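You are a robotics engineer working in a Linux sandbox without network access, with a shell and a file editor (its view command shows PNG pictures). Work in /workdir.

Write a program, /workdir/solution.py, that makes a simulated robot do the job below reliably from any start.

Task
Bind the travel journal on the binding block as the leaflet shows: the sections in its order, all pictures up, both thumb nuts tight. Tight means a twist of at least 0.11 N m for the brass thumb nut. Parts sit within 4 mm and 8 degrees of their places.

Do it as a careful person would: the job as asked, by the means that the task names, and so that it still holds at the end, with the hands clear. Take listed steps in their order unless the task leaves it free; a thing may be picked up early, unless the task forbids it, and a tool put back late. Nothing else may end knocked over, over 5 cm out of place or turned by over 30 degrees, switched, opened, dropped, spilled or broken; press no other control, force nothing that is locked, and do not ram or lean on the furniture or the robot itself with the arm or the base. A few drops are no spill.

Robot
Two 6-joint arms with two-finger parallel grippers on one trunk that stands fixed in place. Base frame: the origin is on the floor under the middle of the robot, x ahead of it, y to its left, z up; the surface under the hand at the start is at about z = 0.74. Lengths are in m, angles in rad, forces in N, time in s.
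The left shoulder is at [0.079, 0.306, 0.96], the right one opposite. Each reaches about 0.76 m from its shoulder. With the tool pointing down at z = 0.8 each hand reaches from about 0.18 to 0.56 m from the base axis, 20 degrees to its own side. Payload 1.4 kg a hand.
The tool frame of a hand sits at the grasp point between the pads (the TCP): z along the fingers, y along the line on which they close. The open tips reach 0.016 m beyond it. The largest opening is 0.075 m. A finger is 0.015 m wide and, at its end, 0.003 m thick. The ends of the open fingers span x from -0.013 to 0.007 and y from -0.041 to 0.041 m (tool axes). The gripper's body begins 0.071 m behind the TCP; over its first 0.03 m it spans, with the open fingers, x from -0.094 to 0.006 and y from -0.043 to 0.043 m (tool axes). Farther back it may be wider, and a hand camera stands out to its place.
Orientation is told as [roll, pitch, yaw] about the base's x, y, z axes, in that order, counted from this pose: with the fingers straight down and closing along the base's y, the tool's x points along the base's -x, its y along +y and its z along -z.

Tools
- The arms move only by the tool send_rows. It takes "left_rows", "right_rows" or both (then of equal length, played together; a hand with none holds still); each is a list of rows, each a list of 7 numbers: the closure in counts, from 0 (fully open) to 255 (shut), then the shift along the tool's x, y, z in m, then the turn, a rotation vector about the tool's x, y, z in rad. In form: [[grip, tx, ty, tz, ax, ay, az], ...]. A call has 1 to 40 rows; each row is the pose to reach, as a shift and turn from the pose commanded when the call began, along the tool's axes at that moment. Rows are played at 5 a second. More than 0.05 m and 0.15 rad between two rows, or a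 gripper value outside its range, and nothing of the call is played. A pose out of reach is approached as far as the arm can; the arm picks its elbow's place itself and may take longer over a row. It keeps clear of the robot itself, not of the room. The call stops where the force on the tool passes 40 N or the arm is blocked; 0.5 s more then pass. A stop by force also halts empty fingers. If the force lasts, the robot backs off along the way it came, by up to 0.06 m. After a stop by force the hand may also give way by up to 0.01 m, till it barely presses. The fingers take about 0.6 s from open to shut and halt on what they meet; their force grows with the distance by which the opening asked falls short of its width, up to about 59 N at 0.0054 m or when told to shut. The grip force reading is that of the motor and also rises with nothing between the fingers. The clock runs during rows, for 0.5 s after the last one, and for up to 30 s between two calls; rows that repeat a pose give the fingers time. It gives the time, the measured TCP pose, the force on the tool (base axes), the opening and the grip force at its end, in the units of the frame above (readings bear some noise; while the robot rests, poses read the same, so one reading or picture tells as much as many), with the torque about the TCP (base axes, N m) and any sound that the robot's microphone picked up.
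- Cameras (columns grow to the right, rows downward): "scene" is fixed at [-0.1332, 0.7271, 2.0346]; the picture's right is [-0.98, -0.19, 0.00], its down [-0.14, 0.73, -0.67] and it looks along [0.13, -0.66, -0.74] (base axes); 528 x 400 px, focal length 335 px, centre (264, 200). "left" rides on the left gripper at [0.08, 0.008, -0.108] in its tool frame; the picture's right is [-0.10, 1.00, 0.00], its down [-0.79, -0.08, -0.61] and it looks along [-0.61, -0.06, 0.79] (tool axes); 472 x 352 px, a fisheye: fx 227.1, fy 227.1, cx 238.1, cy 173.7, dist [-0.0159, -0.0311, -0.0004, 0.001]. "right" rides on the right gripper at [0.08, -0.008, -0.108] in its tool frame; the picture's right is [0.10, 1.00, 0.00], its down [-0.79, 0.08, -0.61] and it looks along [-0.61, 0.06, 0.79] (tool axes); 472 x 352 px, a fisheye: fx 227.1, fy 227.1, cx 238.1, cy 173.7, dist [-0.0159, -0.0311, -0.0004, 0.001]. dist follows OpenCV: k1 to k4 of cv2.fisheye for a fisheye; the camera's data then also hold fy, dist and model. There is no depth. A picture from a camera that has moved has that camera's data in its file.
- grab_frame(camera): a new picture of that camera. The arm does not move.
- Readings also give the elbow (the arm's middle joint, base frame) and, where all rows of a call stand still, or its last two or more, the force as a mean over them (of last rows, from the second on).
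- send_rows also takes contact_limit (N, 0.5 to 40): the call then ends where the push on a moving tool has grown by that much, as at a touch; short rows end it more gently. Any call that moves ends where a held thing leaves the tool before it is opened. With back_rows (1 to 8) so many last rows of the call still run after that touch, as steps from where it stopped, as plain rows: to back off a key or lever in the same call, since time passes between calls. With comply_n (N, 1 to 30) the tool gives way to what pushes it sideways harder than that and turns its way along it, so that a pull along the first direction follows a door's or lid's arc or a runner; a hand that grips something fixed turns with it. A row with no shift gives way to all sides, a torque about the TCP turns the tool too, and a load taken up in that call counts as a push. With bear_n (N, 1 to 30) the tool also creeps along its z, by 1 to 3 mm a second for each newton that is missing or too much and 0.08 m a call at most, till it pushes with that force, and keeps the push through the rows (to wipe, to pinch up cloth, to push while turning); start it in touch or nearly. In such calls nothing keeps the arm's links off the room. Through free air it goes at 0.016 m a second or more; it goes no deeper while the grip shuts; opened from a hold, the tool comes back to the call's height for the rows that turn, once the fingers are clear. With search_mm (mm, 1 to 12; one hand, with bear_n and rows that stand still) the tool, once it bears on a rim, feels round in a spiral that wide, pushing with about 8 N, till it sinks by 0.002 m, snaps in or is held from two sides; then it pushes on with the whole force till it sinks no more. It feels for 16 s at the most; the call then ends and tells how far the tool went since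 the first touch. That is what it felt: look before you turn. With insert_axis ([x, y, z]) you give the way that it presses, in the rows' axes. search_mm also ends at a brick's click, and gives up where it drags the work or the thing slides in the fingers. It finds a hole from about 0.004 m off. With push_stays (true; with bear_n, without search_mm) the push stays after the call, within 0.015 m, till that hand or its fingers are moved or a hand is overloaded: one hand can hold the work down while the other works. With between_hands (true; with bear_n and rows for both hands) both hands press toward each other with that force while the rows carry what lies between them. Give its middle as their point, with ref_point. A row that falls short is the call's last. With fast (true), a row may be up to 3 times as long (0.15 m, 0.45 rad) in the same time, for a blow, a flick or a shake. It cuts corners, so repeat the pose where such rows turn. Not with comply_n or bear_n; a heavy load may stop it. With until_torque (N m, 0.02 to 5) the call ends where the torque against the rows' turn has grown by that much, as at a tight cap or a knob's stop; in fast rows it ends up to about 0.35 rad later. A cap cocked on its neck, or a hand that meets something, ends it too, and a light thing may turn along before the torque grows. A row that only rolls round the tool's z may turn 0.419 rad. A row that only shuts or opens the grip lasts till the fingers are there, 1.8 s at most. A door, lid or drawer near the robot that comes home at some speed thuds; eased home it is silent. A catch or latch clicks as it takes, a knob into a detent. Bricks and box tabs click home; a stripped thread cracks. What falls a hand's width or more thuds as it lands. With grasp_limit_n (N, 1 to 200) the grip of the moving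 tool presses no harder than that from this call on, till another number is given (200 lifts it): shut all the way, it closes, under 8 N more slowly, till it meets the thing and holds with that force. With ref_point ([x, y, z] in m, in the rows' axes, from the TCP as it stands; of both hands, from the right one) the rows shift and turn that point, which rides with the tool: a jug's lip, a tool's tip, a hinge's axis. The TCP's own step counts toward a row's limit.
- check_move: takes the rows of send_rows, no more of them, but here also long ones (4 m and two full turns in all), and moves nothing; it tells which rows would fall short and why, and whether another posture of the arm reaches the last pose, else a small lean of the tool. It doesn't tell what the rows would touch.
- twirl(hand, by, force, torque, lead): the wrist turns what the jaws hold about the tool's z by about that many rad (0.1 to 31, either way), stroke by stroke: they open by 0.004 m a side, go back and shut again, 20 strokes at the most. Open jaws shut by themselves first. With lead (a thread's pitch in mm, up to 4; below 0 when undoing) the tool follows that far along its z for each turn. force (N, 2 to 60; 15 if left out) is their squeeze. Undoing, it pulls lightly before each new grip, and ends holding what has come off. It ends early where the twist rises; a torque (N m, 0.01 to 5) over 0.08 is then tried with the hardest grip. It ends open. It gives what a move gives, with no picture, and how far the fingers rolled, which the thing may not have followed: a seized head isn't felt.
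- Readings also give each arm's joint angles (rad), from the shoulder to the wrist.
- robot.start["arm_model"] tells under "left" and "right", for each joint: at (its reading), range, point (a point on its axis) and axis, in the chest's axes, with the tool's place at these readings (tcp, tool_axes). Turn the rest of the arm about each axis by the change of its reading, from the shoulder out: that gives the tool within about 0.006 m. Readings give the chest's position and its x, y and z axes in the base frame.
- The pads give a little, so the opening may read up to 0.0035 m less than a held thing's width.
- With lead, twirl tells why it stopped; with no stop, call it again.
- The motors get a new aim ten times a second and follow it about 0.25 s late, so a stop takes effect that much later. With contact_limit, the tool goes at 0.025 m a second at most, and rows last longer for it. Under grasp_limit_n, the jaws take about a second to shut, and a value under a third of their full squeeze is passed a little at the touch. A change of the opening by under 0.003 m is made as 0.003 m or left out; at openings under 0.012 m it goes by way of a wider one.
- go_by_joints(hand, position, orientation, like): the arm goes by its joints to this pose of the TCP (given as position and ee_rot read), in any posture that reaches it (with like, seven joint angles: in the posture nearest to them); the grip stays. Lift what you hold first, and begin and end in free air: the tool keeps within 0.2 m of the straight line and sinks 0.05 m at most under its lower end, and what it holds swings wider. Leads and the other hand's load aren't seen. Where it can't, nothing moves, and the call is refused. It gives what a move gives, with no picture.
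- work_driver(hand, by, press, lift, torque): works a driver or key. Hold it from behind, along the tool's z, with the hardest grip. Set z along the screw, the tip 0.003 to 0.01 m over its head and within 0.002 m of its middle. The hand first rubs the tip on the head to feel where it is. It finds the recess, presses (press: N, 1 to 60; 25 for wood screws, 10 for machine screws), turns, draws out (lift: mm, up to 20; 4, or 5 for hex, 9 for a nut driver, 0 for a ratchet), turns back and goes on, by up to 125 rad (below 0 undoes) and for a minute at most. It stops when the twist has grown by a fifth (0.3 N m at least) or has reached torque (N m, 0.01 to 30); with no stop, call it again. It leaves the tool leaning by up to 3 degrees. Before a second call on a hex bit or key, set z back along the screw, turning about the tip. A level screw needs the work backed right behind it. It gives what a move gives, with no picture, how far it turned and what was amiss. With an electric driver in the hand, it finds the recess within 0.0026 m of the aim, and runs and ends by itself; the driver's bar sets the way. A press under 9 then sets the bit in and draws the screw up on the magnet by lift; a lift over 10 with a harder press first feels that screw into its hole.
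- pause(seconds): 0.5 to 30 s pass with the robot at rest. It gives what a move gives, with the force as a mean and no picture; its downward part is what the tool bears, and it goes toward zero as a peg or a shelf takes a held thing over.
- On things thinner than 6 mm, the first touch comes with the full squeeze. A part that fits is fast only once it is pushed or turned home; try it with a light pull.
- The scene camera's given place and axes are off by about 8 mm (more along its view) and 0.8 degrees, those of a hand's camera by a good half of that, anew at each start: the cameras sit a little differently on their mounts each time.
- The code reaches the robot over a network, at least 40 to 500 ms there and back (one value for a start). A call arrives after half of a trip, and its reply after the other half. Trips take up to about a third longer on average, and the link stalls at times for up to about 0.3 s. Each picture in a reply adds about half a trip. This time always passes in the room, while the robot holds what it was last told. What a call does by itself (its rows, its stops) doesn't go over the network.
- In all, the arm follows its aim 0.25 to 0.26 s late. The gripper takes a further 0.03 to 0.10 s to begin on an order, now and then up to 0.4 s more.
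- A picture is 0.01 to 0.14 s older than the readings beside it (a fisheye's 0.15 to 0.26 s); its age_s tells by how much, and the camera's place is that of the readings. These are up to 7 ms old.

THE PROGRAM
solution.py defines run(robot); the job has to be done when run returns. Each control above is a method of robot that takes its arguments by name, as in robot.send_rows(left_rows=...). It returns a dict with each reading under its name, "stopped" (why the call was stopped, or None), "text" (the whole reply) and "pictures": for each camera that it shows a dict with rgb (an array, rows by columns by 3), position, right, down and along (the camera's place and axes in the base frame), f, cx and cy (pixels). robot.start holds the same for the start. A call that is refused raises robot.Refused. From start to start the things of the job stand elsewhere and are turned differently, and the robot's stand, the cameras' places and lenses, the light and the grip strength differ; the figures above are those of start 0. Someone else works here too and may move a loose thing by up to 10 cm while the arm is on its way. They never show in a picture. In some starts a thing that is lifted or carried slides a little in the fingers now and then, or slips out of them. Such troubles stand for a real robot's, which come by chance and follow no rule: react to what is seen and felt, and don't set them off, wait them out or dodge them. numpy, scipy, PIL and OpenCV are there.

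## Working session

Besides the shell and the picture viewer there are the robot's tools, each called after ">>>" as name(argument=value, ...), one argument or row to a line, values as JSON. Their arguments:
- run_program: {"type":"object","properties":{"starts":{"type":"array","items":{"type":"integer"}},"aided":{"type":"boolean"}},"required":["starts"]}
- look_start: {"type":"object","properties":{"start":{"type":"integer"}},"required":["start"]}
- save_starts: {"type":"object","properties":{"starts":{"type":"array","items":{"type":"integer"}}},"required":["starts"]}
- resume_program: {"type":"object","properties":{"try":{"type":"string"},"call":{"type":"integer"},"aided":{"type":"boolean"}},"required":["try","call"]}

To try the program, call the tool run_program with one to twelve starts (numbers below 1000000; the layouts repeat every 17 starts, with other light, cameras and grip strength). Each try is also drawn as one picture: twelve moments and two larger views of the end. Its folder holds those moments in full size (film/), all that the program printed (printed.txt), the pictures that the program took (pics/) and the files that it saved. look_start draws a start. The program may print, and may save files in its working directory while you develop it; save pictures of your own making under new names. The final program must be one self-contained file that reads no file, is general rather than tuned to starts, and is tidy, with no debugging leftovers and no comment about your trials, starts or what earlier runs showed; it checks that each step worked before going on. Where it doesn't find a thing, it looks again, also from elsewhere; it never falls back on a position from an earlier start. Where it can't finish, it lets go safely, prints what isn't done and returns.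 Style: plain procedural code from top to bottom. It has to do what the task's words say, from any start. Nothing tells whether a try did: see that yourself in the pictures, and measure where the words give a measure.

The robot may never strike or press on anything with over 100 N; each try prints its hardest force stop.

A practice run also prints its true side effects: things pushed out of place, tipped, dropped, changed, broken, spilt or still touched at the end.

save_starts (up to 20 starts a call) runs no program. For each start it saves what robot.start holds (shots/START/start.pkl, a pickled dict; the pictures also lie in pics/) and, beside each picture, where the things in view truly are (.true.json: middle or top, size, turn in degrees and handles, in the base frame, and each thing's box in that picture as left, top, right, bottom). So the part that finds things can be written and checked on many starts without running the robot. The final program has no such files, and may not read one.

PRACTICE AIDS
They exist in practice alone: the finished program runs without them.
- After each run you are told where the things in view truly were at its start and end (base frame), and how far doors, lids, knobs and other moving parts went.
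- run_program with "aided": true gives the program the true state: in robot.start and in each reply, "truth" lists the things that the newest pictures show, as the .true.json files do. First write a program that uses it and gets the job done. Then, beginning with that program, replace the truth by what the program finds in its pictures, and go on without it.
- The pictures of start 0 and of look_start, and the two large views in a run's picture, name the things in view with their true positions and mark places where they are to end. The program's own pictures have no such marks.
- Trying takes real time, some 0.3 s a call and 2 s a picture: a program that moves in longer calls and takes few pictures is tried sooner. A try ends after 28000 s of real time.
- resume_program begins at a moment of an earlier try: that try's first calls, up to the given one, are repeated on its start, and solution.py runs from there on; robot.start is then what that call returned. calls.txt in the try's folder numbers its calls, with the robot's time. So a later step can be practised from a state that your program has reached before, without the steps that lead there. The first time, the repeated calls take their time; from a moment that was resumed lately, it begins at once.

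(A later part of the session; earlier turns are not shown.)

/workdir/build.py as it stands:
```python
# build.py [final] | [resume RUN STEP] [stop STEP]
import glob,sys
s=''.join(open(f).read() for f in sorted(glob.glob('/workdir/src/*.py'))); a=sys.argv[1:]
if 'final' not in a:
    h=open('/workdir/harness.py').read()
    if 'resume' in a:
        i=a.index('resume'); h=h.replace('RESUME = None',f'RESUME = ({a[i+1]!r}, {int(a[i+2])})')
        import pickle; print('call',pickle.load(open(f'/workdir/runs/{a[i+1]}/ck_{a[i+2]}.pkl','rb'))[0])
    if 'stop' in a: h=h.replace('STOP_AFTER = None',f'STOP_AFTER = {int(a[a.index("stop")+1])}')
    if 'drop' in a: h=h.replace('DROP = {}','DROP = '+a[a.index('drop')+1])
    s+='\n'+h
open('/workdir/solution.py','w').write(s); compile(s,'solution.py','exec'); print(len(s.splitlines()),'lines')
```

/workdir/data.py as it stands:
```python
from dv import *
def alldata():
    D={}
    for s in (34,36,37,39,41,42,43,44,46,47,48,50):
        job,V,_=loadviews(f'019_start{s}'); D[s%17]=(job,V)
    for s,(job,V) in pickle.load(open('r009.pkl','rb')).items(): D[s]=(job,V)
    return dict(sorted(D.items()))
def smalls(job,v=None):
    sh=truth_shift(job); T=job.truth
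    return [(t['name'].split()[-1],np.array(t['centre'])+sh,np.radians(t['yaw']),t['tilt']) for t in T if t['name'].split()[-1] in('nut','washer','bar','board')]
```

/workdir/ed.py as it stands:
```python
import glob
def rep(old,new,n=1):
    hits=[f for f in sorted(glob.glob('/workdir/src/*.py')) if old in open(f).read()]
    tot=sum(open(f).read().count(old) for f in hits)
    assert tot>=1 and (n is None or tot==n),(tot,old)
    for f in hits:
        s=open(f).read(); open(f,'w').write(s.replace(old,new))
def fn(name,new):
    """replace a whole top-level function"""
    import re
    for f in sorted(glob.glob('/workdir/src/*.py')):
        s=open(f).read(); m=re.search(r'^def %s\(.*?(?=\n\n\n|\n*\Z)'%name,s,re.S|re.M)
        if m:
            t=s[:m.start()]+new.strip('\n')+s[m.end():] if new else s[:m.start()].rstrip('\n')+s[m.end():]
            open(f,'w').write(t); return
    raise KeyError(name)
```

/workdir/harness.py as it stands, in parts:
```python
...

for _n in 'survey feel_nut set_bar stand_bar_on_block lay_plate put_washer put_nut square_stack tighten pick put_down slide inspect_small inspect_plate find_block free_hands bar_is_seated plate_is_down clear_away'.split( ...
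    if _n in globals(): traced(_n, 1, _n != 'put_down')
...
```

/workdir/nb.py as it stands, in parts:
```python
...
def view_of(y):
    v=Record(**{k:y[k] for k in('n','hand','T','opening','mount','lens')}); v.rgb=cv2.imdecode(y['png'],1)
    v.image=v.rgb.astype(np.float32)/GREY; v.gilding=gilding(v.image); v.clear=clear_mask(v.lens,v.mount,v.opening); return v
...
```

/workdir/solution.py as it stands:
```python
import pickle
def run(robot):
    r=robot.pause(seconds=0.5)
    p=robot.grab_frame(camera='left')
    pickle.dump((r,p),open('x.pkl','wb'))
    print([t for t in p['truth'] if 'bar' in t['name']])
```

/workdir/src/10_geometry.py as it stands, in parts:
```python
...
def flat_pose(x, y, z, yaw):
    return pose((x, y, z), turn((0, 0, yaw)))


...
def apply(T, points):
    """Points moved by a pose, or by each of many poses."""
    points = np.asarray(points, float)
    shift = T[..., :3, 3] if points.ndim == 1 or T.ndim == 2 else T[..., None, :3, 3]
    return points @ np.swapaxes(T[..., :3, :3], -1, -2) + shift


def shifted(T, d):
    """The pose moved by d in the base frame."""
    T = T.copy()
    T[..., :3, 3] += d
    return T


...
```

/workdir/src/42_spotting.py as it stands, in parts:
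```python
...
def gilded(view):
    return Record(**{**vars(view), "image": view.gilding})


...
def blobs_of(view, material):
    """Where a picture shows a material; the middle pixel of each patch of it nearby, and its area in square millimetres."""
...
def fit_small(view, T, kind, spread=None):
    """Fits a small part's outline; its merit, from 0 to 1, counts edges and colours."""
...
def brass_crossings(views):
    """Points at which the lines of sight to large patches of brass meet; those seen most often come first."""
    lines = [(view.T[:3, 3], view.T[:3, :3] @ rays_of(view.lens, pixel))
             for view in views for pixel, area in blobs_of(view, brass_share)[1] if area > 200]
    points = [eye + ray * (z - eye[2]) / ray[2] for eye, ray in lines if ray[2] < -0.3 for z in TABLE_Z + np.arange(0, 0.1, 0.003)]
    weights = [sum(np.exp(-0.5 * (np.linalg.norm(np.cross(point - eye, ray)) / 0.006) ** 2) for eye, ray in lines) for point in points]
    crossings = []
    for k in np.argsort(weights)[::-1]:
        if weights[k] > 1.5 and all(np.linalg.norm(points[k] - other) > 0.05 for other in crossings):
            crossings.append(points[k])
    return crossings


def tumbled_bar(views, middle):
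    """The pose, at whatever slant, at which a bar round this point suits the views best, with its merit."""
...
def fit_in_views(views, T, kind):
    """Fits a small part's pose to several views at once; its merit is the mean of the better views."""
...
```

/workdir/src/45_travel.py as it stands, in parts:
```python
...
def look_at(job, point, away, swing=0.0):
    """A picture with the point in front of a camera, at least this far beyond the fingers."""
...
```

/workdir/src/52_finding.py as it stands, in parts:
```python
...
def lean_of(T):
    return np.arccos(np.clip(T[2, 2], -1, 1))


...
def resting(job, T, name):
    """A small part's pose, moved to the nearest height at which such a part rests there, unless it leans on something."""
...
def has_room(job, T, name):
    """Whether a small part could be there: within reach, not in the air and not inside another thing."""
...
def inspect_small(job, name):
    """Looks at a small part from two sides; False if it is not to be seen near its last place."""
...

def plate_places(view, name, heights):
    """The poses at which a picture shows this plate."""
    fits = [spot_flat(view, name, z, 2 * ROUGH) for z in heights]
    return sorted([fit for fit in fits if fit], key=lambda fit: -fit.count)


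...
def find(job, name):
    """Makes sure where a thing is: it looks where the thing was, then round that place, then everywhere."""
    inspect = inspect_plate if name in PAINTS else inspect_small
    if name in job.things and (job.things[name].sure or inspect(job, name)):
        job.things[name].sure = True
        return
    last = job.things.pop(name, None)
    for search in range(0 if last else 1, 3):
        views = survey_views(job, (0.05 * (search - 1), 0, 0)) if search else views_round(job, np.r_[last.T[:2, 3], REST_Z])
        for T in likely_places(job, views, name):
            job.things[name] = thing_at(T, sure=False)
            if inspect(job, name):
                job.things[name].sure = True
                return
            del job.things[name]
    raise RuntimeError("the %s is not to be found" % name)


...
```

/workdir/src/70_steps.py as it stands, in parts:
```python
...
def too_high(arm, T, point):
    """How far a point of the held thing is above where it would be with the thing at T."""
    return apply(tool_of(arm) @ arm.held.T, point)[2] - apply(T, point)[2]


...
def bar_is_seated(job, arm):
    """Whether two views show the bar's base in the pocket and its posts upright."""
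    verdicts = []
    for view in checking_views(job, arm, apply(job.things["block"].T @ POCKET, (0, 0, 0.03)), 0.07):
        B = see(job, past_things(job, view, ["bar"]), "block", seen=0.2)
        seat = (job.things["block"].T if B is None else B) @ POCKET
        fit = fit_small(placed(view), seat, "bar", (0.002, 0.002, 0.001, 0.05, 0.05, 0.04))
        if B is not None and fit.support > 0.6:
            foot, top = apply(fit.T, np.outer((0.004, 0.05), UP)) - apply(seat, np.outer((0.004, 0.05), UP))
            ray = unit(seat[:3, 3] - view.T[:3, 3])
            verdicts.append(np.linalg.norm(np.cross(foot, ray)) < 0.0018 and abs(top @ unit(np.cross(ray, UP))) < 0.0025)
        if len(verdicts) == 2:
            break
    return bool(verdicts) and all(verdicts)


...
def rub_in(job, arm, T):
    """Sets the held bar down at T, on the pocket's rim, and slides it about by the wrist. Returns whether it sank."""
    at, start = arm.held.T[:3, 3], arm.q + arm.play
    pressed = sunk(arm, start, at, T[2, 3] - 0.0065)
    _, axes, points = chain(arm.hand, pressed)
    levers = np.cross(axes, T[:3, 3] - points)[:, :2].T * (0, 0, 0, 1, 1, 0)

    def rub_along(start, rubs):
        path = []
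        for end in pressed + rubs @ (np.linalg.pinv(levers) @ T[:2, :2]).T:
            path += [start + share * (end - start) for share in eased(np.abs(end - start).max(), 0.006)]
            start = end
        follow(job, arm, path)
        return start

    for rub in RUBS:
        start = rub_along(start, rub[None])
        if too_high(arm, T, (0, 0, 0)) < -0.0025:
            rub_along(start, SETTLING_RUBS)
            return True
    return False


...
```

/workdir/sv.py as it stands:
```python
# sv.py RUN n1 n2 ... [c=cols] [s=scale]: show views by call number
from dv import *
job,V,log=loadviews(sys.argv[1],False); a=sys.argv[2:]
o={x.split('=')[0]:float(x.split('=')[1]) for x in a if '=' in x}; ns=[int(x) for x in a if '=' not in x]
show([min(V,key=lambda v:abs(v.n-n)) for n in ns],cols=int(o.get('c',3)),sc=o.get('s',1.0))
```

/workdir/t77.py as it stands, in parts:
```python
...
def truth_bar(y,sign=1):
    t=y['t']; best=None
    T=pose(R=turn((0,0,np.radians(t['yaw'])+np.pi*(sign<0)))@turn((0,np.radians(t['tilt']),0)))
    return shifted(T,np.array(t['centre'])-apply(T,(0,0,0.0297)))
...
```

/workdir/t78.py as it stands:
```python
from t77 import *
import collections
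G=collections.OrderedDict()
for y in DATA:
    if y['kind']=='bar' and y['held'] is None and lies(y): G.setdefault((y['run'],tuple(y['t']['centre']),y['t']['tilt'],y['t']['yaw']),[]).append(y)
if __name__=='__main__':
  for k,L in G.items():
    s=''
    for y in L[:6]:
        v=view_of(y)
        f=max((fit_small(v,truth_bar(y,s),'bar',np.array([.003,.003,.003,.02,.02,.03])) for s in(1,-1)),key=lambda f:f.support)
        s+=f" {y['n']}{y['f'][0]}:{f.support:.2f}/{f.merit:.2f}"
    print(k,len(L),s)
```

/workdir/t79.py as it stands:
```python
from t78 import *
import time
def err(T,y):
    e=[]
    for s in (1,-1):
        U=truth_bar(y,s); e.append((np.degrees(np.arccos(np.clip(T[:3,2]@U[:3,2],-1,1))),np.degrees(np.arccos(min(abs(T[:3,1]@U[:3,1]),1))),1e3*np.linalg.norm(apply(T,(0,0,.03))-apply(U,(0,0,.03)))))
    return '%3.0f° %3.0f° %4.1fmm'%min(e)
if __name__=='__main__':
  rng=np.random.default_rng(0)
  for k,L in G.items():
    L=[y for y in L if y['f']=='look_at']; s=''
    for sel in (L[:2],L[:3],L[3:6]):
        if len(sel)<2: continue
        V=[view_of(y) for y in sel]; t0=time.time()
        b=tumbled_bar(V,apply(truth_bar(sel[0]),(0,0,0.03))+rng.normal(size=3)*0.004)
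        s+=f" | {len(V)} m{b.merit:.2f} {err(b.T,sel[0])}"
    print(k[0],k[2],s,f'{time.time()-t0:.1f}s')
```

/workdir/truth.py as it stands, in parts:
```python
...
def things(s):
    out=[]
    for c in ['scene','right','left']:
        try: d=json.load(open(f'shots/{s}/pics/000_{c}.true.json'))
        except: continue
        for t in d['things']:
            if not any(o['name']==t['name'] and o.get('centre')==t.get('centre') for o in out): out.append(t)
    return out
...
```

```bash
cd /workdir && cat > e51.py <<'E'
from ed import *
rep('''def plate_places(view, name, heights):''','''def inspect_bar(job, name):
    """The same for the bar. Once it has been handled it may lie at any slant, which takes three more views to tell."""
    thing, last = job.things[name], apply(job.things[name].T, (0, 0, 0.018))
    found = inspect_small(job, name)
    if name not in job.handled or (found and lean_of(thing.T) < 0.1):
        return found
    middle = apply(thing.T, (0, 0, 0.018)) if found else last
    views = [look_at(job, middle, 0.08, swing) for swing in (0, 0.75, -0.75)]
    near = [point for point in brass_crossings(views) if np.linalg.norm(point - middle) < 0.1]
    options = [tumbled_bar(views, point) for point in near[:2] + [middle]]
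    best = max(options, key=lambda option: option.merit * has_room(job, option.T, name))
    plain = found * np.mean([fit_small(view, thing.T, name).merit for view in views])
    if best.merit > max(0.58, 1.15 * plain) and has_room(job, best.T, name):
        thing.T, found = resting(job, best.T, name), True
    return found


def plate_places(view, name, heights):''')
rep('''inspect = inspect_plate if name in PAINTS else inspect_small''','''inspect = inspect_plate if name in PAINTS else inspect_bar if name == "bar" else inspect_small''')
rep('''for pixel, area in blobs_of(view, brass_share)[1] if area > 200]''','''for pixel, area in blobs_of(view, brass_share)[1] + blobs_of(gilded(view), brass_share)[1] if area > 200]''')
rep('''if weights[k] > 1.5 and all(''','''if weights[k] > 2.5 and all(''')
E
python e51.py && sed -i 's/inspect_small inspect_plate find_block/inspect_small inspect_bar inspect_plate find_block/' harness.py && cat > t84.py <<'E'
from t79 import *
# nominal (97 deg) merit against the tumbled fit
for k,L in G.items():
    L=[y for y in L if y['f']=='look_at']
    for sel in (L[:3],L[3:6]):
        if len(sel)<2: continue
        V=[view_of(y) for y in sel]; U=truth_bar(sel[0]); mid=apply(U,(0,0,0.018))
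        f=max((fit_in_views(V,truth_bar(sel[0],s),'bar') for s in (1,-1)),key=lambda f:f.merit); U=f.T; mid=apply(U,(0,0,0.018))
        N=flat_pose(0,0,0,np.arctan2(U[1,2],U[0,2]))@LYING_BAR; N=shifted(N,mid-apply(N,(0,0,.018)))
        plain=np.mean([fit_small(v,N,'bar').merit for v in V])
        near=[p for p in brass_crossings(V) if np.linalg.norm(p-mid)<0.1]
        b=max((tumbled_bar(V,p) for p in near[:2]),key=lambda o:o.merit,default=None)
        print(k[0],k[2],len(V),f'true {f.merit:.2f} plain {plain:.2f} near {len(near)}',b and f'm{b.merit:.2f} {err(b.T,sel[0])}')
E
python t84.py
```

```text
033_start4 97 3 true 0.83 plain 0.77 near 2 m0.48  53°  18° 28.9mm
033_start4 97 3 true 0.83 plain 0.77 near 2 m0.58  54°  26° 27.5mm
034_start0 117 3 true 0.70 plain 0.38 near 2 m0.70   5°   4°  2.0mm
034_start0 117 3 true 0.84 plain 0.58 near 2 m0.39  93°  26° 42.6mm
034_start11 97 3 true 0.83 plain 0.84 near 2 m0.89   2°   1°  3.5mm
034_start11 110 3 true 0.21 plain 0.20 near 3 m0.87  39°  37°  0.6mm
034_start3 97 3 true 0.93 plain 0.92 near 1 m0.94   2°   2°  3.1mm
034_start3 97 3 true 0.76 plain 0.74 near 2 m0.77   2°   2°  1.8mm
034_start4 97 2 true 0.82 plain 0.76 near 1 m0.77  21°  15° 18.2mm
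034_start4 97 2 true 0.84 plain 0.79 near 1 m0.83   7°   6° 10.2mm
034_start4 97 3 true 0.84 plain 0.79 near 2 m0.84   2°   1°  4.6mm
034_start4 97 2 true 0.91 plain 0.87 near 2 m0.91   2°   1°  4.2mm
034_start4 131 3 true 0.80 plain 0.23 near 1 m0.81   1°   1°  2.9mm
034_start4 131 3 true 0.83 plain 0.30 near 1 m0.83   2°   2°  2.5mm
035_start55 97 2 true 0.83 plain 0.76 near 1 m0.83   3°   2°  3.0mm
035_start55 97 2 true 0.81 plain 0.85 near 3 m0.78   8°   4°  1.3mm
038_start72 97 2 true 0.83 plain 0.77 near 1 m0.78  13°  10° 14.7mm
038_start72 97 2 true 0.98 plain 0.98 near 1 m0.98   1°   1° 10.1mm
039_start100 92 3 true 0.86 plain 0.79 near 3 m0.86   3°   4°  2.7mm
039_start100 92 3 true 0.82 plain 0.73 near 3 m0.84   0°   4°  5.5mm
039_start89 97 2 true 0.83 plain 0.78 near 1 m0.71  35°  20° 23.4mm
039_start89 97 2 true 0.79 plain 0.76 near 1 m0.39  16°  78° 18.4mm
039_start96 117 3 true 0.87 plain 0.60 near 3 m0.87   3°   2°  1.4mm
039_start96 117 2 true 0.87 plain 0.67 near 2 m0.87   3°   2°  1.1mm
039_start96 99 3 true 0.75 plain 0.81 near 1 m0.75   3°   2°  3.5mm
039_start96 99 3 true 0.59 plain 0.57 near 2 m0.36  45°  13° 18.1mm
```

```bash
cd /workdir && cat > e52.py <<'E'
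from ed import *
rep('''    options = [tumbled_bar(views, point) for point in near[:2] + [middle]]
''','''    options = [tumbled_bar(views, point) for point in near[:2] + [middle]] + [fit_in_views(views, thing.T, name)]
''')
rep('''    for rub in RUBS:
        start = rub_along(start, rub[None])
        if too_high(arm, T, (0, 0, 0)) < -0.0025:
            rub_along(start, SETTLING_RUBS)
            return True
    return False
''','''    depths, sank = [], False
    for rub in RUBS:
        start = rub_along(start, rub[None])
        depths.append(-too_high(arm, T, (0, 0, 0)))
        sank = depths[-1] > np.clip(min(depths) + 0.002, 0.0025, 0.0033)
        if sank:
            break
    if sank or depths[0] > 0.0025:
        rub_along(start, SETTLING_RUBS)
        return True
    return False
''')
rep('''        if len(verdicts) == 2:
            break
    return bool(verdicts) and all(verdicts)
''','''        if len(verdicts) == 2 and verdicts[0] == verdicts[1]:
            break
    return 2 * sum(verdicts) > len(verdicts)
''')
rep('''"""Whether two views show the bar's base''','''"""Whether two views out of three show the bar's base''')
E
python e52.py && grep -h -B9 "rub_in -> True\|rub_in  -> True" runs/038_*/trace.txt runs/039_*/trace.txt | grep "too_high\|rub_in" | awk '/too_high/{printf "%.1f ", $NF*1000} /rub_in/{print $NF}' | head -40; cat dry.sh; (time python dry.py 1 4 8) 2>&1 | tail -30
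```

```text
-1.0 -3.8 True
-1.1 -2.9 True
-0.8 False
-4.9 True
-0.5 -3.4 True
-1.6 -2.0 -4.5 True
-4.1 -3.3 True
-0.9 False
-4.1 True
0.1 -4.2 True
-1.8 -3.0 True
-0.8 -3.6 True
0.7 -3.9 True
-2.0 -2.4 -2.4 -2.2 -2.2 -2.7 True
-0.4 -4.1 True
-0.4 -4.2 True
-0.6 -3.0 True
-1.1 -4.2 True
-0.7 -4.1 True
-0.5 False
-4.5 True
-0.2 -4.5 True
-0.6 -1.0 -4.7 True
-0.2 -3.6 True
-1.7 -4.1 True
-0.7 False
-4.0 True
export OMP_NUM_THREADS=1; python dry.py 0 1 2 3 4 5 6 7 > v/d1.txt 2>&1 & python dry.py 8 9 10 11 12 13 14 16 > v/d2.txt 2>&1; wait; cat v/d1.txt v/d2.txt
1 ba:>R1.5 (0.42,0.02) L0.1 | nu:>R2.3[u0,t-30,r-0] (0.34,0.07) L0.0 | lt0:4.1 | lt0:4.1 | SQ:l t12 way90 3s
4 ba:>R5.1[u0,t50,r-0] (0.45,0.16L) >L4.1[u0,t50,r0] (0.35,-0.18) L1.6 | wa:>R1.5 (0.32,-0.04) L0.0 | wa:>R1.9 (0.32,-0.04) L0.0 | nu:>R1.4 (0.32,-0.04) L0.0 | lt0:4.1 | lt0:4.1 | SQ:l t0 way90 5s
8 ba:>R2.2[u0,t32,r0] (0.50,0.09) L0.1 | te:hook:green70/0 hook:blue80/3 hook:teal85/24 L0.2 | pi:hook:pink95/24 R1.6 | wa:>R1.4 (0.32,-0.01) L0.1 | wa:>R1.4 (0.32,-0.01) L0.0 | nu:>R2.5[u0,t37,r0] (0.32,-0.01) L0.1 | nu:>R2.5[u0,t37,r0] (0.32,-0.01) L0.0 | lt7:4.0 | lt0:4.1 | SQ:l t12 way90 3s

real	0m11.320s
user	0m10.140s
sys	0m1.222s
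```

```bash
cd /workdir && python - <<'E'
from ed import *
rep('np.clip(min(depths) + 0.002, 0.0025, 0.0033)','np.clip(min(depths) + 0.0015, 0.0025, 0.0033)')
E
sh dry.sh | grep -ic "none\|fail\|error\|inf"; cat v/d1.txt v/d2.txt | cut -c1-60 | wc -l; grep -i "none\|fail\|error\|inf" v/d1.txt v/d2.txt | cut -c1-300; python build.py drop "{'bar':(1,2)}" stop 1
```

```text
0
16
3016 lines
```

>>> run_program(
  starts=[96,100,85,87,92,95,98,90],
  aided=true,
)

```text
start 96: the program ran to its end; ended at 204 s after 76 calls; force stops 0; side effects: none; picture: runs/041_start96/film.png
truly, at the start (base frame, m): binding block middle [0.355, 0.092, 0.755], turned 98.0 degrees; brass post bar middle [0.554, -0.325, 0.778], turned 134.0 degrees; black back cover middle [0.221, 0.074, 0.756], turned -101.0 degrees; purple journal section middle [0.311, -0.137, 0.756], turned -95.0 degrees; yellow journal section middle [0.224, 0.306, 0.756], turned -82.0 degrees; teal journal section middle [0.485, 0.345, 0.756], turned -82.0 degrees; red journal section middle [0.398, -0.145, 0.756], turned -95.0 degrees; green journal section middle [0.311, 0.319, 0.756], turned -82.0 degrees; pink journal section middle [0.486, -0.153, 0.756], turned -95.0 degrees; blue journal section middle [0.398, 0.332, 0.756], turned -82.0 degrees; orange journal section middle [0.223, -0.13, 0.756], turned -95.0 degrees; brown front cover middle [0.482, 0.086, 0.756], turned -78.0 degrees; leather washer middle [0.425, -0.316, 0.758], turned 97.0 degrees; leather washer middle [0.475, -0.31, 0.758], turned 97.0 degrees; brass thumb nut middle [0.285, -0.249, 0.746], turned -85.0 degrees; drying rest middle [0.221, 0.074, 0.747], turned -101.0 degrees
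truly, at the end (base frame, m): binding block middle [0.355, 0.092, 0.755], turned 98.0 degrees; brass post bar middle [0.608, -0.354, 0.746], turned -22.0 degrees; black back cover middle [0.221, 0.074, 0.756], turned -101.0 degrees; purple journal section middle [0.311, -0.137, 0.756], turned -95.0 degrees; yellow journal section middle [0.224, 0.306, 0.756], turned -82.0 degrees; teal journal section middle [0.485, 0.345, 0.756], turned -82.0 degrees; red journal section middle [0.398, -0.145, 0.756], turned -95.0 degrees; green journal section middle [0.311, 0.319, 0.756], turned -82.0 degrees; pink journal section middle [0.486, -0.153, 0.756], turned -95.0 degrees; blue journal section middle [0.398, 0.332, 0.756], turned -82.0 degrees; orange journal section middle [0.223, -0.13, 0.756], turned -95.0 degrees; brown front cover middle [0.482, 0.086, 0.756], turned -78.0 degrees; leather washer middle [0.425, -0.316, 0.758], turned 97.0 degrees; leather washer middle [0.475, -0.31, 0.758], turned 97.0 degrees; brass thumb nut middle [0.285, -0.249, 0.746], turned -85.0 degrees; brass thumb nut middle [0.685, -0.151, 0.746], turned 115.0 degrees
truly, parts that move: white card box left back ear turns from 90 (shut) to 0 (open) degrees: 0 at the start, 0 to 0 on the way, 0 at the end
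Stopped, as there is no way to take the bar. Not done: the post bar in its pocket; the back cover laid on; the purple section laid on; the yellow section laid on; the teal section laid on; the red section laid on; the green section laid on; the pink section laid on; the blue section laid on; the orange section laid on; the front cover laid on; the first washer on; the second washer on; the first nut on; the second nut on; the stack evened up; the first nut tight; the second nut tight; the first nut tight; the second nut tight; the stack evened up again.
calls 76 t 204 pictures 26 mishaps 6

start 100: the program ran to its end; ended at 323 s after 116 calls; force stops 0; side effects: none; picture: runs/041_start100/film.png
truly, at the start (base frame, m): binding block middle [0.518, 0.042, 0.755], turned -99.0 degrees; brass post bar middle [0.594, -0.406, 0.77], turned -69.0 degrees; black back cover middle [0.363, 0.032, 0.756], turned -103.0 degrees; purple journal section middle [0.459, -0.2, 0.756], turned -84.0 degrees; yellow journal section middle [0.364, 0.246, 0.756], turned -84.0 degrees; teal journal section middle [0.627, 0.272, 0.756], turned -84.0 degrees; red journal section middle [0.547, -0.191, 0.756], turned -84.0 degrees; green journal section middle [0.452, 0.255, 0.756], turned -84.0 degrees; pink journal section middle [0.634, -0.182, 0.756], turned -84.0 degrees; blue journal section middle [0.539, 0.263, 0.756], turned -84.0 degrees; orange journal section middle [0.372, -0.209, 0.756], turned -84.0 degrees; brown front cover middle [0.655, 0.013, 0.756], turned -94.0 degrees; leather washer middle [0.485, -0.338, 0.758], turned 90.0 degrees; brass thumb nut middle [0.34, -0.087, 0.746], turned 32.0 degrees; brass thumb nut middle [0.427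, -0.395, 0.746], turned 144.0 degrees; drying rest middle [0.363, 0.032, 0.747], turned -103.0 degrees
truly, at the end (base frame, m): binding block middle [0.518, 0.042, 0.755], turned -99.0 degrees; brass post bar middle [0.529, 0.115, 0.796], turned -98.0 degrees; black back cover middle [0.363, 0.032, 0.756], turned -103.0 degrees; purple journal section middle [0.459, -0.2, 0.756], turned -84.0 degrees; yellow journal section middle [0.364, 0.246, 0.756], turned -84.0 degrees; teal journal section middle [0.627, 0.272, 0.756], turned -84.0 degrees; red journal section middle [0.547, -0.191, 0.756], turned -84.0 degrees; green journal section middle [0.452, 0.255, 0.756], turned -84.0 degrees; pink journal section middle [0.634, -0.182, 0.756], turned -84.0 degrees; blue journal section middle [0.539, 0.263, 0.756], turned -84.0 degrees; orange journal section middle [0.372, -0.209, 0.756], turned -84.0 degrees; brown front cover middle [0.655, 0.013, 0.756], turned -94.0 degrees; leather washer middle [0.485, -0.338, 0.758], turned 90.0 degrees; leather washer middle [0.535, -0.338, 0.758], turned 90.0 degrees; brass thumb nut middle [0.34, -0.087, 0.746], turned 32.0 degrees; brass thumb nut middle [0.427, -0.395, 0.746], turned 144.0 degrees
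The journal is bound.
calls 116 t 323 pictures 37 mishaps 2

start 85: the program ran to its end; ended at 354 s after 144 calls; force stops 0; side effects: none; picture: runs/041_start85/film.png
truly, at the start (base frame, m): binding block middle [0.523, -0.023, 0.755], turned -92.0 degrees; brass post bar middle [0.682, -0.164, 0.77], turned 166.0 degrees; black back cover middle [0.375, -0.048, 0.756], turned -72.0 degrees; purple journal section middle [0.439, -0.26, 0.756], turned -90.0 degrees; yellow journal section middle [0.484, 0.186, 0.756], turned -81.0 degrees; teal journal section middle [0.745, 0.227, 0.756], turned -81.0 degrees; red journal section middle [0.527, -0.26, 0.756], turned -90.0 degrees; green journal section middle [0.571, 0.2, 0.756], turned -81.0 degrees; pink journal section middle [0.615, -0.259, 0.756], turned -90.0 degrees; blue journal section middle [0.658, 0.213, 0.756], turned -81.0 degrees; orange journal section middle [0.351, -0.26, 0.756], turned -90.0 degrees; brown front cover middle [0.644, -0.018, 0.756], turned -100.0 degrees; leather washer middle [0.485, -0.388, 0.758], turned 90.0 degrees; leather washer middle [0.535, -0.388, 0.758], turned 90.0 degrees; brass thumb nut middle [0.52, -0.454, 0.746], turned -93.0 degrees; brass thumb nut middle [0.338, -0.392, 0.746], turned -54.0 degrees
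truly, at the end (base frame, m): binding block middle [0.523, -0.023, 0.755], turned -92.0 degrees; brass post bar middle [0.526, 0.05, 0.796], turned 88.0 degrees; black back cover middle [0.375, -0.048, 0.756], turned -72.0 degrees; purple journal section middle [0.439, -0.26, 0.756], turned -90.0 degrees; yellow journal section middle [0.484, 0.186, 0.756], turned -81.0 degrees; teal journal section middle [0.745, 0.227, 0.756], turned -81.0 degrees; red journal section middle [0.527, -0.26, 0.756], turned -90.0 degrees; green journal section middle [0.571, 0.2, 0.756], turned -81.0 degrees; pink journal section middle [0.615, -0.259, 0.756], turned -90.0 degrees; blue journal section middle [0.658, 0.213, 0.756], turned -81.0 degrees; orange journal section middle [0.351, -0.26, 0.756], turned -90.0 degrees; brown front cover middle [0.644, -0.018, 0.756], turned -100.0 degrees; leather washer middle [0.485, -0.388, 0.758], turned 90.0 degrees; leather washer middle [0.535, -0.388, 0.758], turned 90.0 degrees; brass thumb nut middle [0.338, -0.392, 0.746], turned -54.0 degrees; drying rest middle [0.644, -0.018, 0.747], turned -100.0 degrees
truly, parts that move: white card box inner wall turns from 90 (shut) to 0 (open) degrees: 0 at the start, 0 to 0 on the way, 0 at the end; white card box front wall turns from 90 (shut) to 0 (open) degrees: -0 at the start, -0 to -0 on the way, -0 at the end
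The journal is bound.
calls 144 t 354 pictures 39 mishaps 2

start 87: the program ran to its end; ended at 328 s after 119 calls; force stops 0; side effects: none; picture: runs/041_start87/film.png
truly, at the start (base frame, m): binding block middle [0.507, 0.015, 0.755], turned -97.0 degrees; brass post bar middle [0.347, -0.328, 0.77], turned -156.0 degrees; black back cover middle [0.361, 0.006, 0.756], turned -77.0 degrees; purple journal section middle [0.461, -0.195, 0.756], turned -90.0 degrees; yellow journal section middle [0.394, 0.313, 0.756], turned -107.0 degrees; teal journal section middle [0.646, 0.234, 0.756], turned -107.0 degrees; red journal section middle [0.549, -0.195, 0.756], turned -90.0 degrees; green journal section middle [0.478, 0.286, 0.756], turned -107.0 degrees; pink journal section middle [0.637, -0.195, 0.756], turned -90.0 degrees; blue journal section middle [0.562, 0.26, 0.756], turned -107.0 degrees; orange journal section middle [0.373, -0.195, 0.756], turned -90.0 degrees; brown front cover middle [0.634, 0.033, 0.756], turned -78.0 degrees; leather washer middle [0.518, -0.328, 0.758], turned 91.0 degrees; brass thumb nut middle [0.402, -0.423, 0.746], turned 36.0 degrees; drying rest middle [0.361, 0.006, 0.747], turned -77.0 degrees; drying rest middle [0.505, -0.195, 0.747], turned -90.0 degrees
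truly, at the end (base frame, m): binding block middle [0.507, 0.015, 0.755], turned -97.0 degrees; brass post bar middle [0.515, 0.087, 0.796], turned 84.0 degrees; black back cover middle [0.361, 0.006, 0.756], turned -77.0 degrees; purple journal section middle [0.461, -0.195, 0.756], turned -90.0 degrees; yellow journal section middle [0.394, 0.313, 0.756], turned -107.0 degrees; teal journal section middle [0.646, 0.234, 0.756], turned -107.0 degrees; red journal section middle [0.549, -0.195, 0.756], turned -90.0 degrees; green journal section middle [0.478, 0.286, 0.756], turned -107.0 degrees; pink journal section middle [0.637, -0.195, 0.756], turned -90.0 degrees; blue journal section middle [0.562, 0.26, 0.756], turned -107.0 degrees; orange journal section middle [0.373, -0.195, 0.756], turned -90.0 degrees; brown front cover middle [0.634, 0.033, 0.756], turned -78.0 degrees; leather washer middle [0.518, -0.328, 0.758], turned 91.0 degrees; leather washer middle [0.568, -0.328, 0.758], turned 91.0 degrees; brass thumb nut middle [0.708, -0.383, 0.746], turned -103.0 degrees; brass thumb nut middle [0.402, -0.423, 0.746], turned 36.0 degrees
truly, parts that move: white card box left side turns from 90 (shut) to 0 (open) degrees: 0 at the start, 0 to 0 on the way, 0 at the end; white card box left front ear turns from 90 (shut) to 0 (open) degrees: -0 at the start, -0 to -0 on the way, -0 at the end
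The journal is bound.
calls 119 t 327 pictures 37 mishaps 2

start 92: the program ran to its end; ended at 348 s after 133 calls; force stops 0; side effects: none; picture: runs/041_start92/film.png
truly, at the start (base frame, m): binding block middle [0.512, 0.017, 0.755], turned -96.0 degrees; brass post bar middle [0.618, -0.409, 0.77], turned 21.0 degrees; black back cover middle [0.387, 0.039, 0.756], turned -91.0 degrees; purple journal section middle [0.441, -0.193, 0.756], turned -94.0 degrees; yellow journal section middle [0.369, 0.236, 0.756], turned -83.0 degrees; teal journal section middle [0.631, 0.269, 0.756], turned -83.0 degrees; red journal section middle [0.529, -0.199, 0.756], turned -94.0 degrees; green journal section middle [0.456, 0.247, 0.756], turned -83.0 degrees; pink journal section middle [0.616, -0.206, 0.756], turned -94.0 degrees; blue journal section middle [0.543, 0.258, 0.756], turned -83.0 degrees; orange journal section middle [0.353, -0.186, 0.756], turned -94.0 degrees; brown front cover middle [0.664, -0.009, 0.756], turned -100.0 degrees; leather washer middle [0.485, -0.338, 0.758], turned 90.0 degrees; leather washer middle [0.535, -0.338, 0.758], turned 90.0 degrees; brass thumb nut middle [0.48, -0.412, 0.746], turned -169.0 degrees; brass thumb nut middle [0.325, -0.305, 0.746], turned -111.0 degrees
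truly, at the end (base frame, m): binding block middle [0.512, 0.017, 0.755], turned -96.0 degrees; brass post bar middle [0.519, 0.09, 0.796], turned -96.0 degrees; black back cover middle [0.387, 0.039, 0.756], turned -91.0 degrees; purple journal section middle [0.441, -0.193, 0.756], turned -94.0 degrees; yellow journal section middle [0.369, 0.236, 0.756], turned -83.0 degrees; teal journal section middle [0.631, 0.269, 0.756], turned -83.0 degrees; red journal section middle [0.529, -0.199, 0.756], turned -94.0 degrees; green journal section middle [0.456, 0.247, 0.756], turned -83.0 degrees; pink journal section middle [0.616, -0.206, 0.756], turned -94.0 degrees; blue journal section middle [0.543, 0.258, 0.756], turned -83.0 degrees; orange journal section middle [0.353, -0.186, 0.756], turned -94.0 degrees; brown front cover middle [0.664, -0.009, 0.756], turned -100.0 degrees; leather washer middle [0.485, -0.338, 0.758], turned 90.0 degrees; leather washer middle [0.535, -0.338, 0.758], turned 90.0 degrees; brass thumb nut middle [0.48, -0.412, 0.746], turned -169.0 degrees; brass thumb nut middle [0.325, -0.305, 0.746], turned -111.0 degrees
truly, parts that move: white card box left front ear turns from 90 (shut) to 0 (open) degrees: -0 at the start, -0 to -0 on the way, -0 at the end
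The journal is bound.
calls 133 t 348 pictures 42 mishaps 2

start 95: the program ran to its end; ended at 424 s after 160 calls; force stops 0; side effects: none; picture: runs/041_start95/film.png
truly, at the start (base frame, m): binding block middle [0.504, 0.095, 0.755], turned -101.0 degrees; brass post bar middle [0.674, -0.277, 0.77], turned -81.0 degrees; black back cover middle [0.37, 0.039, 0.756], turned -81.0 degrees; purple journal section middle [0.451, -0.156, 0.756], turned -87.0 degrees; yellow journal section middle [0.376, 0.315, 0.756], turned -83.0 degrees; teal journal section middle [0.638, 0.349, 0.756], turned -83.0 degrees; red journal section middle [0.539, -0.151, 0.756], turned -87.0 degrees; green journal section middle [0.464, 0.326, 0.756], turned -83.0 degrees; pink journal section middle [0.627, -0.146, 0.756], turned -87.0 degrees; blue journal section middle [0.551, 0.338, 0.756], turned -83.0 degrees; orange journal section middle [0.363, -0.161, 0.756], turned -87.0 degrees; brown front cover middle [0.659, 0.122, 0.756], turned -79.0 degrees; leather washer middle [0.485, -0.288, 0.758], turned 90.0 degrees; drying rest middle [0.495, -0.154, 0.747], turned -87.0 degrees; fittings board middle [0.495, -0.288, 0.749], turned -90.0 degrees; drying rest middle [0.37, 0.039, 0.747], turned -81.0 degrees
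truly, at the end (base frame, m): binding block middle [0.504, 0.095, 0.755], turned -101.0 degrees; brass post bar middle [0.518, 0.167, 0.796], turned -100.0 degrees; black back cover middle [0.37, 0.039, 0.756], turned -81.0 degrees; purple journal section middle [0.451, -0.156, 0.756], turned -87.0 degrees; yellow journal section middle [0.376, 0.315, 0.756], turned -83.0 degrees; teal journal section middle [0.638, 0.349, 0.756], turned -83.0 degrees; red journal section middle [0.539, -0.151, 0.756], turned -87.0 degrees; green journal section middle [0.464, 0.326, 0.756], turned -83.0 degrees; pink journal section middle [0.627, -0.146, 0.756], turned -87.0 degrees; blue journal section middle [0.551, 0.338, 0.756], turned -83.0 degrees; orange journal section middle [0.363, -0.161, 0.756], turned -87.0 degrees; brown front cover middle [0.659, 0.122, 0.756], turned -79.0 degrees; leather washer middle [0.484, -0.288, 0.758], turned 90.0 degrees; leather washer middle [0.534, -0.288, 0.758], turned 90.0 degrees; brass thumb nut middle [0.67, -0.346, 0.746], turned -25.0 degrees; brass thumb nut middle [0.669, -0.013, 0.746], turned -149.0 degrees
The journal is bound.
calls 160 t 424 pictures 43 mishaps 2

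start 98: the program ran to its end; ended at 283 s after 116 calls; force stops 0; side effects: none; picture: runs/041_start98/film.png
truly, at the start (base frame, m): binding block middle [0.518, 0.096, 0.755], turned -96.0 degrees; brass post bar middle [0.576, -0.342, 0.77], turned -108.0 degrees; black back cover middle [0.375, 0.103, 0.756], turned -108.0 degrees; purple journal section middle [0.465, -0.129, 0.756], turned -90.0 degrees; yellow journal section middle [0.377, 0.343, 0.756], turned -99.0 degrees; teal journal section middle [0.638, 0.302, 0.756], turned -99.0 degrees; red journal section middle [0.553, -0.13, 0.756], turned -90.0 degrees; green journal section middle [0.464, 0.329, 0.756], turned -99.0 degrees; pink journal section middle [0.641, -0.13, 0.756], turned -90.0 degrees; blue journal section middle [0.551, 0.316, 0.756], turned -99.0 degrees; orange journal section middle [0.377, -0.129, 0.756], turned -90.0 degrees; brown front cover middle [0.676, 0.112, 0.756], turned -86.0 degrees; leather washer middle [0.438, -0.274, 0.758], turned 93.0 degrees; leather washer middle [0.488, -0.271, 0.758], turned 93.0 degrees; brass thumb nut middle [0.378, -0.368, 0.746], turned 34.0 degrees; drying rest middle [0.375, 0.103, 0.747], turned -108.0 degrees
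truly, at the end (base frame, m): binding block middle [0.518, 0.096, 0.755], turned -96.0 degrees; brass post bar middle [0.525, 0.168, 0.796], turned 85.0 degrees; black back cover middle [0.375, 0.103, 0.756], turned -108.0 degrees; purple journal section middle [0.465, -0.129, 0.756], turned -90.0 degrees; yellow journal section middle [0.377, 0.343, 0.756], turned -99.0 degrees; teal journal section middle [0.638, 0.302, 0.756], turned -99.0 degrees; red journal section middle [0.553, -0.13, 0.756], turned -90.0 degrees; green journal section middle [0.464, 0.329, 0.756], turned -99.0 degrees; pink journal section middle [0.641, -0.13, 0.756], turned -90.0 degrees; blue journal section middle [0.551, 0.316, 0.756], turned -99.0 degrees; orange journal section middle [0.377, -0.129, 0.756], turned -90.0 degrees; brown front cover middle [0.676, 0.112, 0.756], turned -86.0 degrees; leather washer middle [0.438, -0.274, 0.758], turned 93.0 degrees; leather washer middle [0.488, -0.271, 0.758], turned 93.0 degrees; brass thumb nut middle [0.378, -0.368, 0.746], turned 34.0 degrees; brass thumb nut middle [0.714, -0.153, 0.746], turned -158.0 degrees
truly, parts that move: white card box left front ear turns from 90 (shut) to 0 (open) degrees: -0 at the start, -0 to -0 on the way, -0 at the end
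The journal is bound.
calls 116 t 282 pictures 37 mishaps 2

start 90: the program ran to its end; ended at 286 s after 110 calls; force stops 0; side effects: none; picture: runs/041_start90/film.png
truly, at the start (base frame, m): binding block middle [0.366, 0.013, 0.755], turned -89.0 degrees; brass post bar middle [0.519, -0.366, 0.77], turned -75.0 degrees; black back cover middle [0.25, 0.062, 0.756], turned -103.0 degrees; purple journal section middle [0.297, -0.195, 0.756], turned -92.0 degrees; yellow journal section middle [0.214, 0.269, 0.756], turned -88.0 degrees; teal journal section middle [0.478, 0.278, 0.756], turned -88.0 degrees; red journal section middle [0.384, -0.199, 0.756], turned -92.0 degrees; green journal section middle [0.302, 0.272, 0.756], turned -88.0 degrees; pink journal section middle [0.472, -0.202, 0.756], turned -92.0 degrees; blue journal section middle [0.39, 0.275, 0.756], turned -88.0 degrees; orange journal section middle [0.209, -0.192, 0.756], turned -92.0 degrees; brown front cover middle [0.5, -0.011, 0.756], turned -100.0 degrees; leather washer middle [0.287, -0.354, 0.758], turned 94.0 degrees; leather washer middle [0.337, -0.35, 0.758], turned 94.0 degrees; brass thumb nut middle [0.233, -0.068, 0.746], turned -12.0 degrees; brass thumb nut middle [0.471, -0.46, 0.746], turned 52.0 degrees
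truly, at the end (base frame, m): binding block middle [0.366, 0.013, 0.755], turned -89.0 degrees; brass post bar middle [0.364, 0.086, 0.796], turned -89.0 degrees; black back cover middle [0.25, 0.062, 0.756], turned -103.0 degrees; purple journal section middle [0.297, -0.195, 0.756], turned -92.0 degrees; yellow journal section middle [0.214, 0.269, 0.756], turned -88.0 degrees; teal journal section middle [0.478, 0.278, 0.756], turned -88.0 degrees; red journal section middle [0.384, -0.199, 0.756], turned -92.0 degrees; green journal section middle [0.302, 0.272, 0.756], turned -88.0 degrees; pink journal section middle [0.472, -0.202, 0.756], turned -92.0 degrees; blue journal section middle [0.39, 0.275, 0.756], turned -88.0 degrees; orange journal section middle [0.209, -0.192, 0.756], turned -92.0 degrees; brown front cover middle [0.5, -0.011, 0.756], turned -100.0 degrees; leather washer middle [0.287, -0.354, 0.758], turned 94.0 degrees; leather washer middle [0.337, -0.35, 0.758], turned 94.0 degrees; brass thumb nut middle [0.233, -0.068, 0.746], turned -12.0 degrees; brass thumb nut middle [0.471, -0.46, 0.746], turned 52.0 degrees
truly, parts that move: white card box left lid wing turns from 90 (shut) to 0 (open) degrees: 0 at the start, 0 to 0 on the way, 0 at the end
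The journal is bound.
calls 110 t 286 pictures 37 mishaps 2
```

```bash
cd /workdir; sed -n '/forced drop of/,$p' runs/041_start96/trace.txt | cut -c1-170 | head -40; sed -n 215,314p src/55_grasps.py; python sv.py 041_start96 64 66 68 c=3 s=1
```

```text
  51    133   ## forced drop of bar
  51    133   !! stand_bar_on_block: forced drop
  51    133 free_hands 
  53    136 set_bar 
  53    136  inspect_bar bar
  53    136   inspect_small bar
  55    139    fit_small  -> fit s0.28 v1.00 m0.12 <556.7 -318.5 751.9 y121.4 l0.0>
  58    147    fit_small  -> fit s0.92 v1.00 m0.92 <577.8 -341.0 743.3 y157.2 l82.6>
  58    147    inspect_small -> True
  64    164   inspect_bar -> True
  64    164  stand_bar_on_block (,)
  64    164   plan_move  -> None
  64    164   plan_move  -> None
  64    164   plan_slide  -> None
  64    164   !! stand_bar_on_block: there is no way to take the bar
  64    164 free_hands 
  66    175 set_bar 
  66    175  stand_bar_on_block (,)
  66    175   plan_move  -> None
  66    175   plan_move  -> None
  66    175   plan_slide  -> None
  66    175   !! stand_bar_on_block: there is no way to take the bar
  66    175 free_hands 
  68    181 set_bar 
  68    181  stand_bar_on_block (,)
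  68    181   plan_move  -> None
  68    181   plan_move  -> None
  68    181   plan_slide  -> None
  68    181   !! stand_bar_on_block: there is no way to take the bar
  68    181 free_hands 
  70    186 set_bar 
  70    186  stand_bar_on_block (,)
  70    186   plan_move  -> None
  70    186   plan_move  -> None
  70    186   plan_slide  -> None
  70    186   !! stand_bar_on_block: there is no way to take the bar
  70    186 free_hands 
  72    192 set_bar 
  72    192  stand_bar_on_block (,)
  72    192   plan_move  -> None
    add_onward_costs(job, name, standing, goals, rise, 7.0)
    add_onward_costs(job, name, lying, standing + [goal for goal in goals if goal.floor], 0.015, 20.0)
    return stops


# ---------------------------------------------------------------- sliding far things nearer

FINGER_ROOM = 0.018


def borne(job, T):
    """Whether a plate's middle is well over the rails of the rests."""
    offsets = [v for u, v, _ in (apply(inverse(rest), T[:3, 3]) for rest in job.rests.values()) if abs(u) < 0.025 and abs(v) < 0.1]
    return bool(offsets) and min(offsets) < 0.02 and max(offsets) > -0.02


def pushed(T, contact, direction, length):
    """Where a plate gets to when a point of it is pushed along, as friction spread over it makes it turn."""
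    for _ in range(int(round(length / 0.0025))):
        lever = T[:3, :3] @ contact
        spin = UP * np.cross(lever, 0.0025 * direction)[2] / (0.052 ** 2 + lever @ lever)
        T = nudged(T, np.r_[0.0025 * direction - np.cross(spin, lever), spin])
    return T


def free_way(job, name, contact, direction, length):
    """How far a thing can be pushed, and the loose plate that has to go ahead of it, if there is one."""
    T = job.things[name].T
    racked = name in PAINTS and borne(job, T)
    movable = [other for other, thing in job.things.items() if racked and other in PAINTS and other != name and thing.on_block is None
               and abs((thing.T[:3, 3] - T[:3, 3]) @ T[:3, 0]) < 0.03 and 0 < (thing.T[:3, 3] - T[:3, 3]) @ direction < 0.25]
    boxes, corners = obstacles(job, [name] + movable, rests=not racked), corners_of(name)
    way = 0.0
    for step in np.arange(0.005, length + 0.005, 0.005):
        moved = pushed(T, contact, direction, step)
        ahead = apply(moved, outline_points(name)) + (0.014 if racked else 0.003) * direction
        new = clearance(Record(into=inverse(T)[None], low=corners.min(0) - 0.005, high=corners.max(0) + 0.005), ahead) > 0
        if clearance(boxes, ahead).min() < 0.001:
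            break
        if not (borne(job, moved) if racked else is_bare(job, ahead[new]).sum() >= 0.95 * new.sum()):
            break
        way = step
    return way, min(movable, key=lambda other: distance(job.things[other].T, T), default=None)


def plan_slide(job, name, price, to_beat):
    """The slide that brings a thing nearest to a handy distance from the robot, or None.

    A plate on a short rest cannot go far; one of its ends is swung round instead, if the price of taking it falls by that.
    """
    T = job.things[name].T
    middle = apply(T, corners_of(name).mean(0))
    arm = min(job.arms.values(), key=lambda arm: bearing(arm, middle)[1])

    def shortfall(point):
        return max(bearing(arm, point)[1] - (0.51 if name in PAINTS else 0.56), 0.243 - point[0])

    def ways(contacts, directions, length):
        options = [Record(contact=contact, direction=direction, length=free_way(job, name, contact, direction, length)[0])
                   for contact, direction in product(contacts, directions)]
        return [way for way in options if way.length > 0.008 and shortfall(middle) > 0.01]

    angle = 0.0 if middle[0] < 0.243 else bearing(arm, middle)[0] + np.pi
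    directions = [turn((0, 0, angle + off))[:, 0] for off in (0, 0.35, -0.35, 0.7, -0.7)]
    length = min(shortfall(middle) / 0.9, 0.15)
    if name in PAINTS and borne(job, T):
        directions = [unit(T[:3, 1] * (1, 1, 0)) * np.sign(T[:3, 1] @ directions[0])]
        if not borne(job, shifted(T, min(length, 0.045) * directions[0])):
            swings = [(price(pushed(T, **vars(way))), way) for way in ways(np.outer((-0.07, 0.07), (1, 0, 0)), directions, min(length, 0.04))
                      if plan_hook(job, name, **vars(way))]
            cost, way = min(swings, key=lambda swing: swing[0], default=(np.inf, None))
            return way if cost < to_beat - 1 or to_beat == np.inf else None
    left = [(shortfall(middle + way.length * way.direction), way) for way in ways([np.zeros(3)], directions, length)]
    short, way = min(left, key=lambda option: option[0], default=(np.inf, None))
    return way if to_beat == np.inf or (short < 0.02 and name in PAINTS) else None


def plan_hook(job, name, contact, direction, length):
    """The arm, and the poses between which its shut fingertips push a thing from behind."""
    T = job.things[name].T
    points = apply(T, outline_points(name))
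    middle = apply(T, contact + (0, 0, BAR_CENTRE * (name == "bar")))
    in_line = np.abs((points - middle) @ np.cross(direction, UP)) < 0.012
    behind = -((points[in_line] - middle) @ direction).min()
    bottom, top = points[in_line, 2].min(), points[in_line, 2].max()
    boxes, options = obstacles(job, [name]), []
    for lean, yaw, (depth, margin, cost) in product(np.radians(np.arange(0, 59, 3)), (np.pi / 2, -np.pi / 2),
                                                    ((1, 0.005, 0), (0.65, 0.001, 1))):
        R = turn(-lean * np.cross(direction, UP)) @ hand_turn(np.arctan2(-direction[1], -direction[0]) + yaw, 0)
        hull = hand_points(0) @ R.T
        height = top - depth * (top - max(bottom - 0.001, TABLE_Z + 0.002)) - hull[:, 2].min()
        front = (hull[hull[:, 2] + height < top + 0.001] @ direction).max()
        touch = np.r_[middle[:2], height] - (behind + front) * direction
        first, last = pose(touch - margin * direction, R), pose(touch + length * direction, R)
        options += [Record(arm=arm, first=first, last=last, cost=cost + 2 * lean + strain(arm, np.array([first, last]), 0.01, 0).sum())
                    for arm in job.arms.values()]
    for option in sorted(options, key=lambda option: option.cost):
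        if np.isfinite(option.cost) and all(hand_fits(boxes, P, 0) for P in (option.first, option.last)):
            return option
    return None
```

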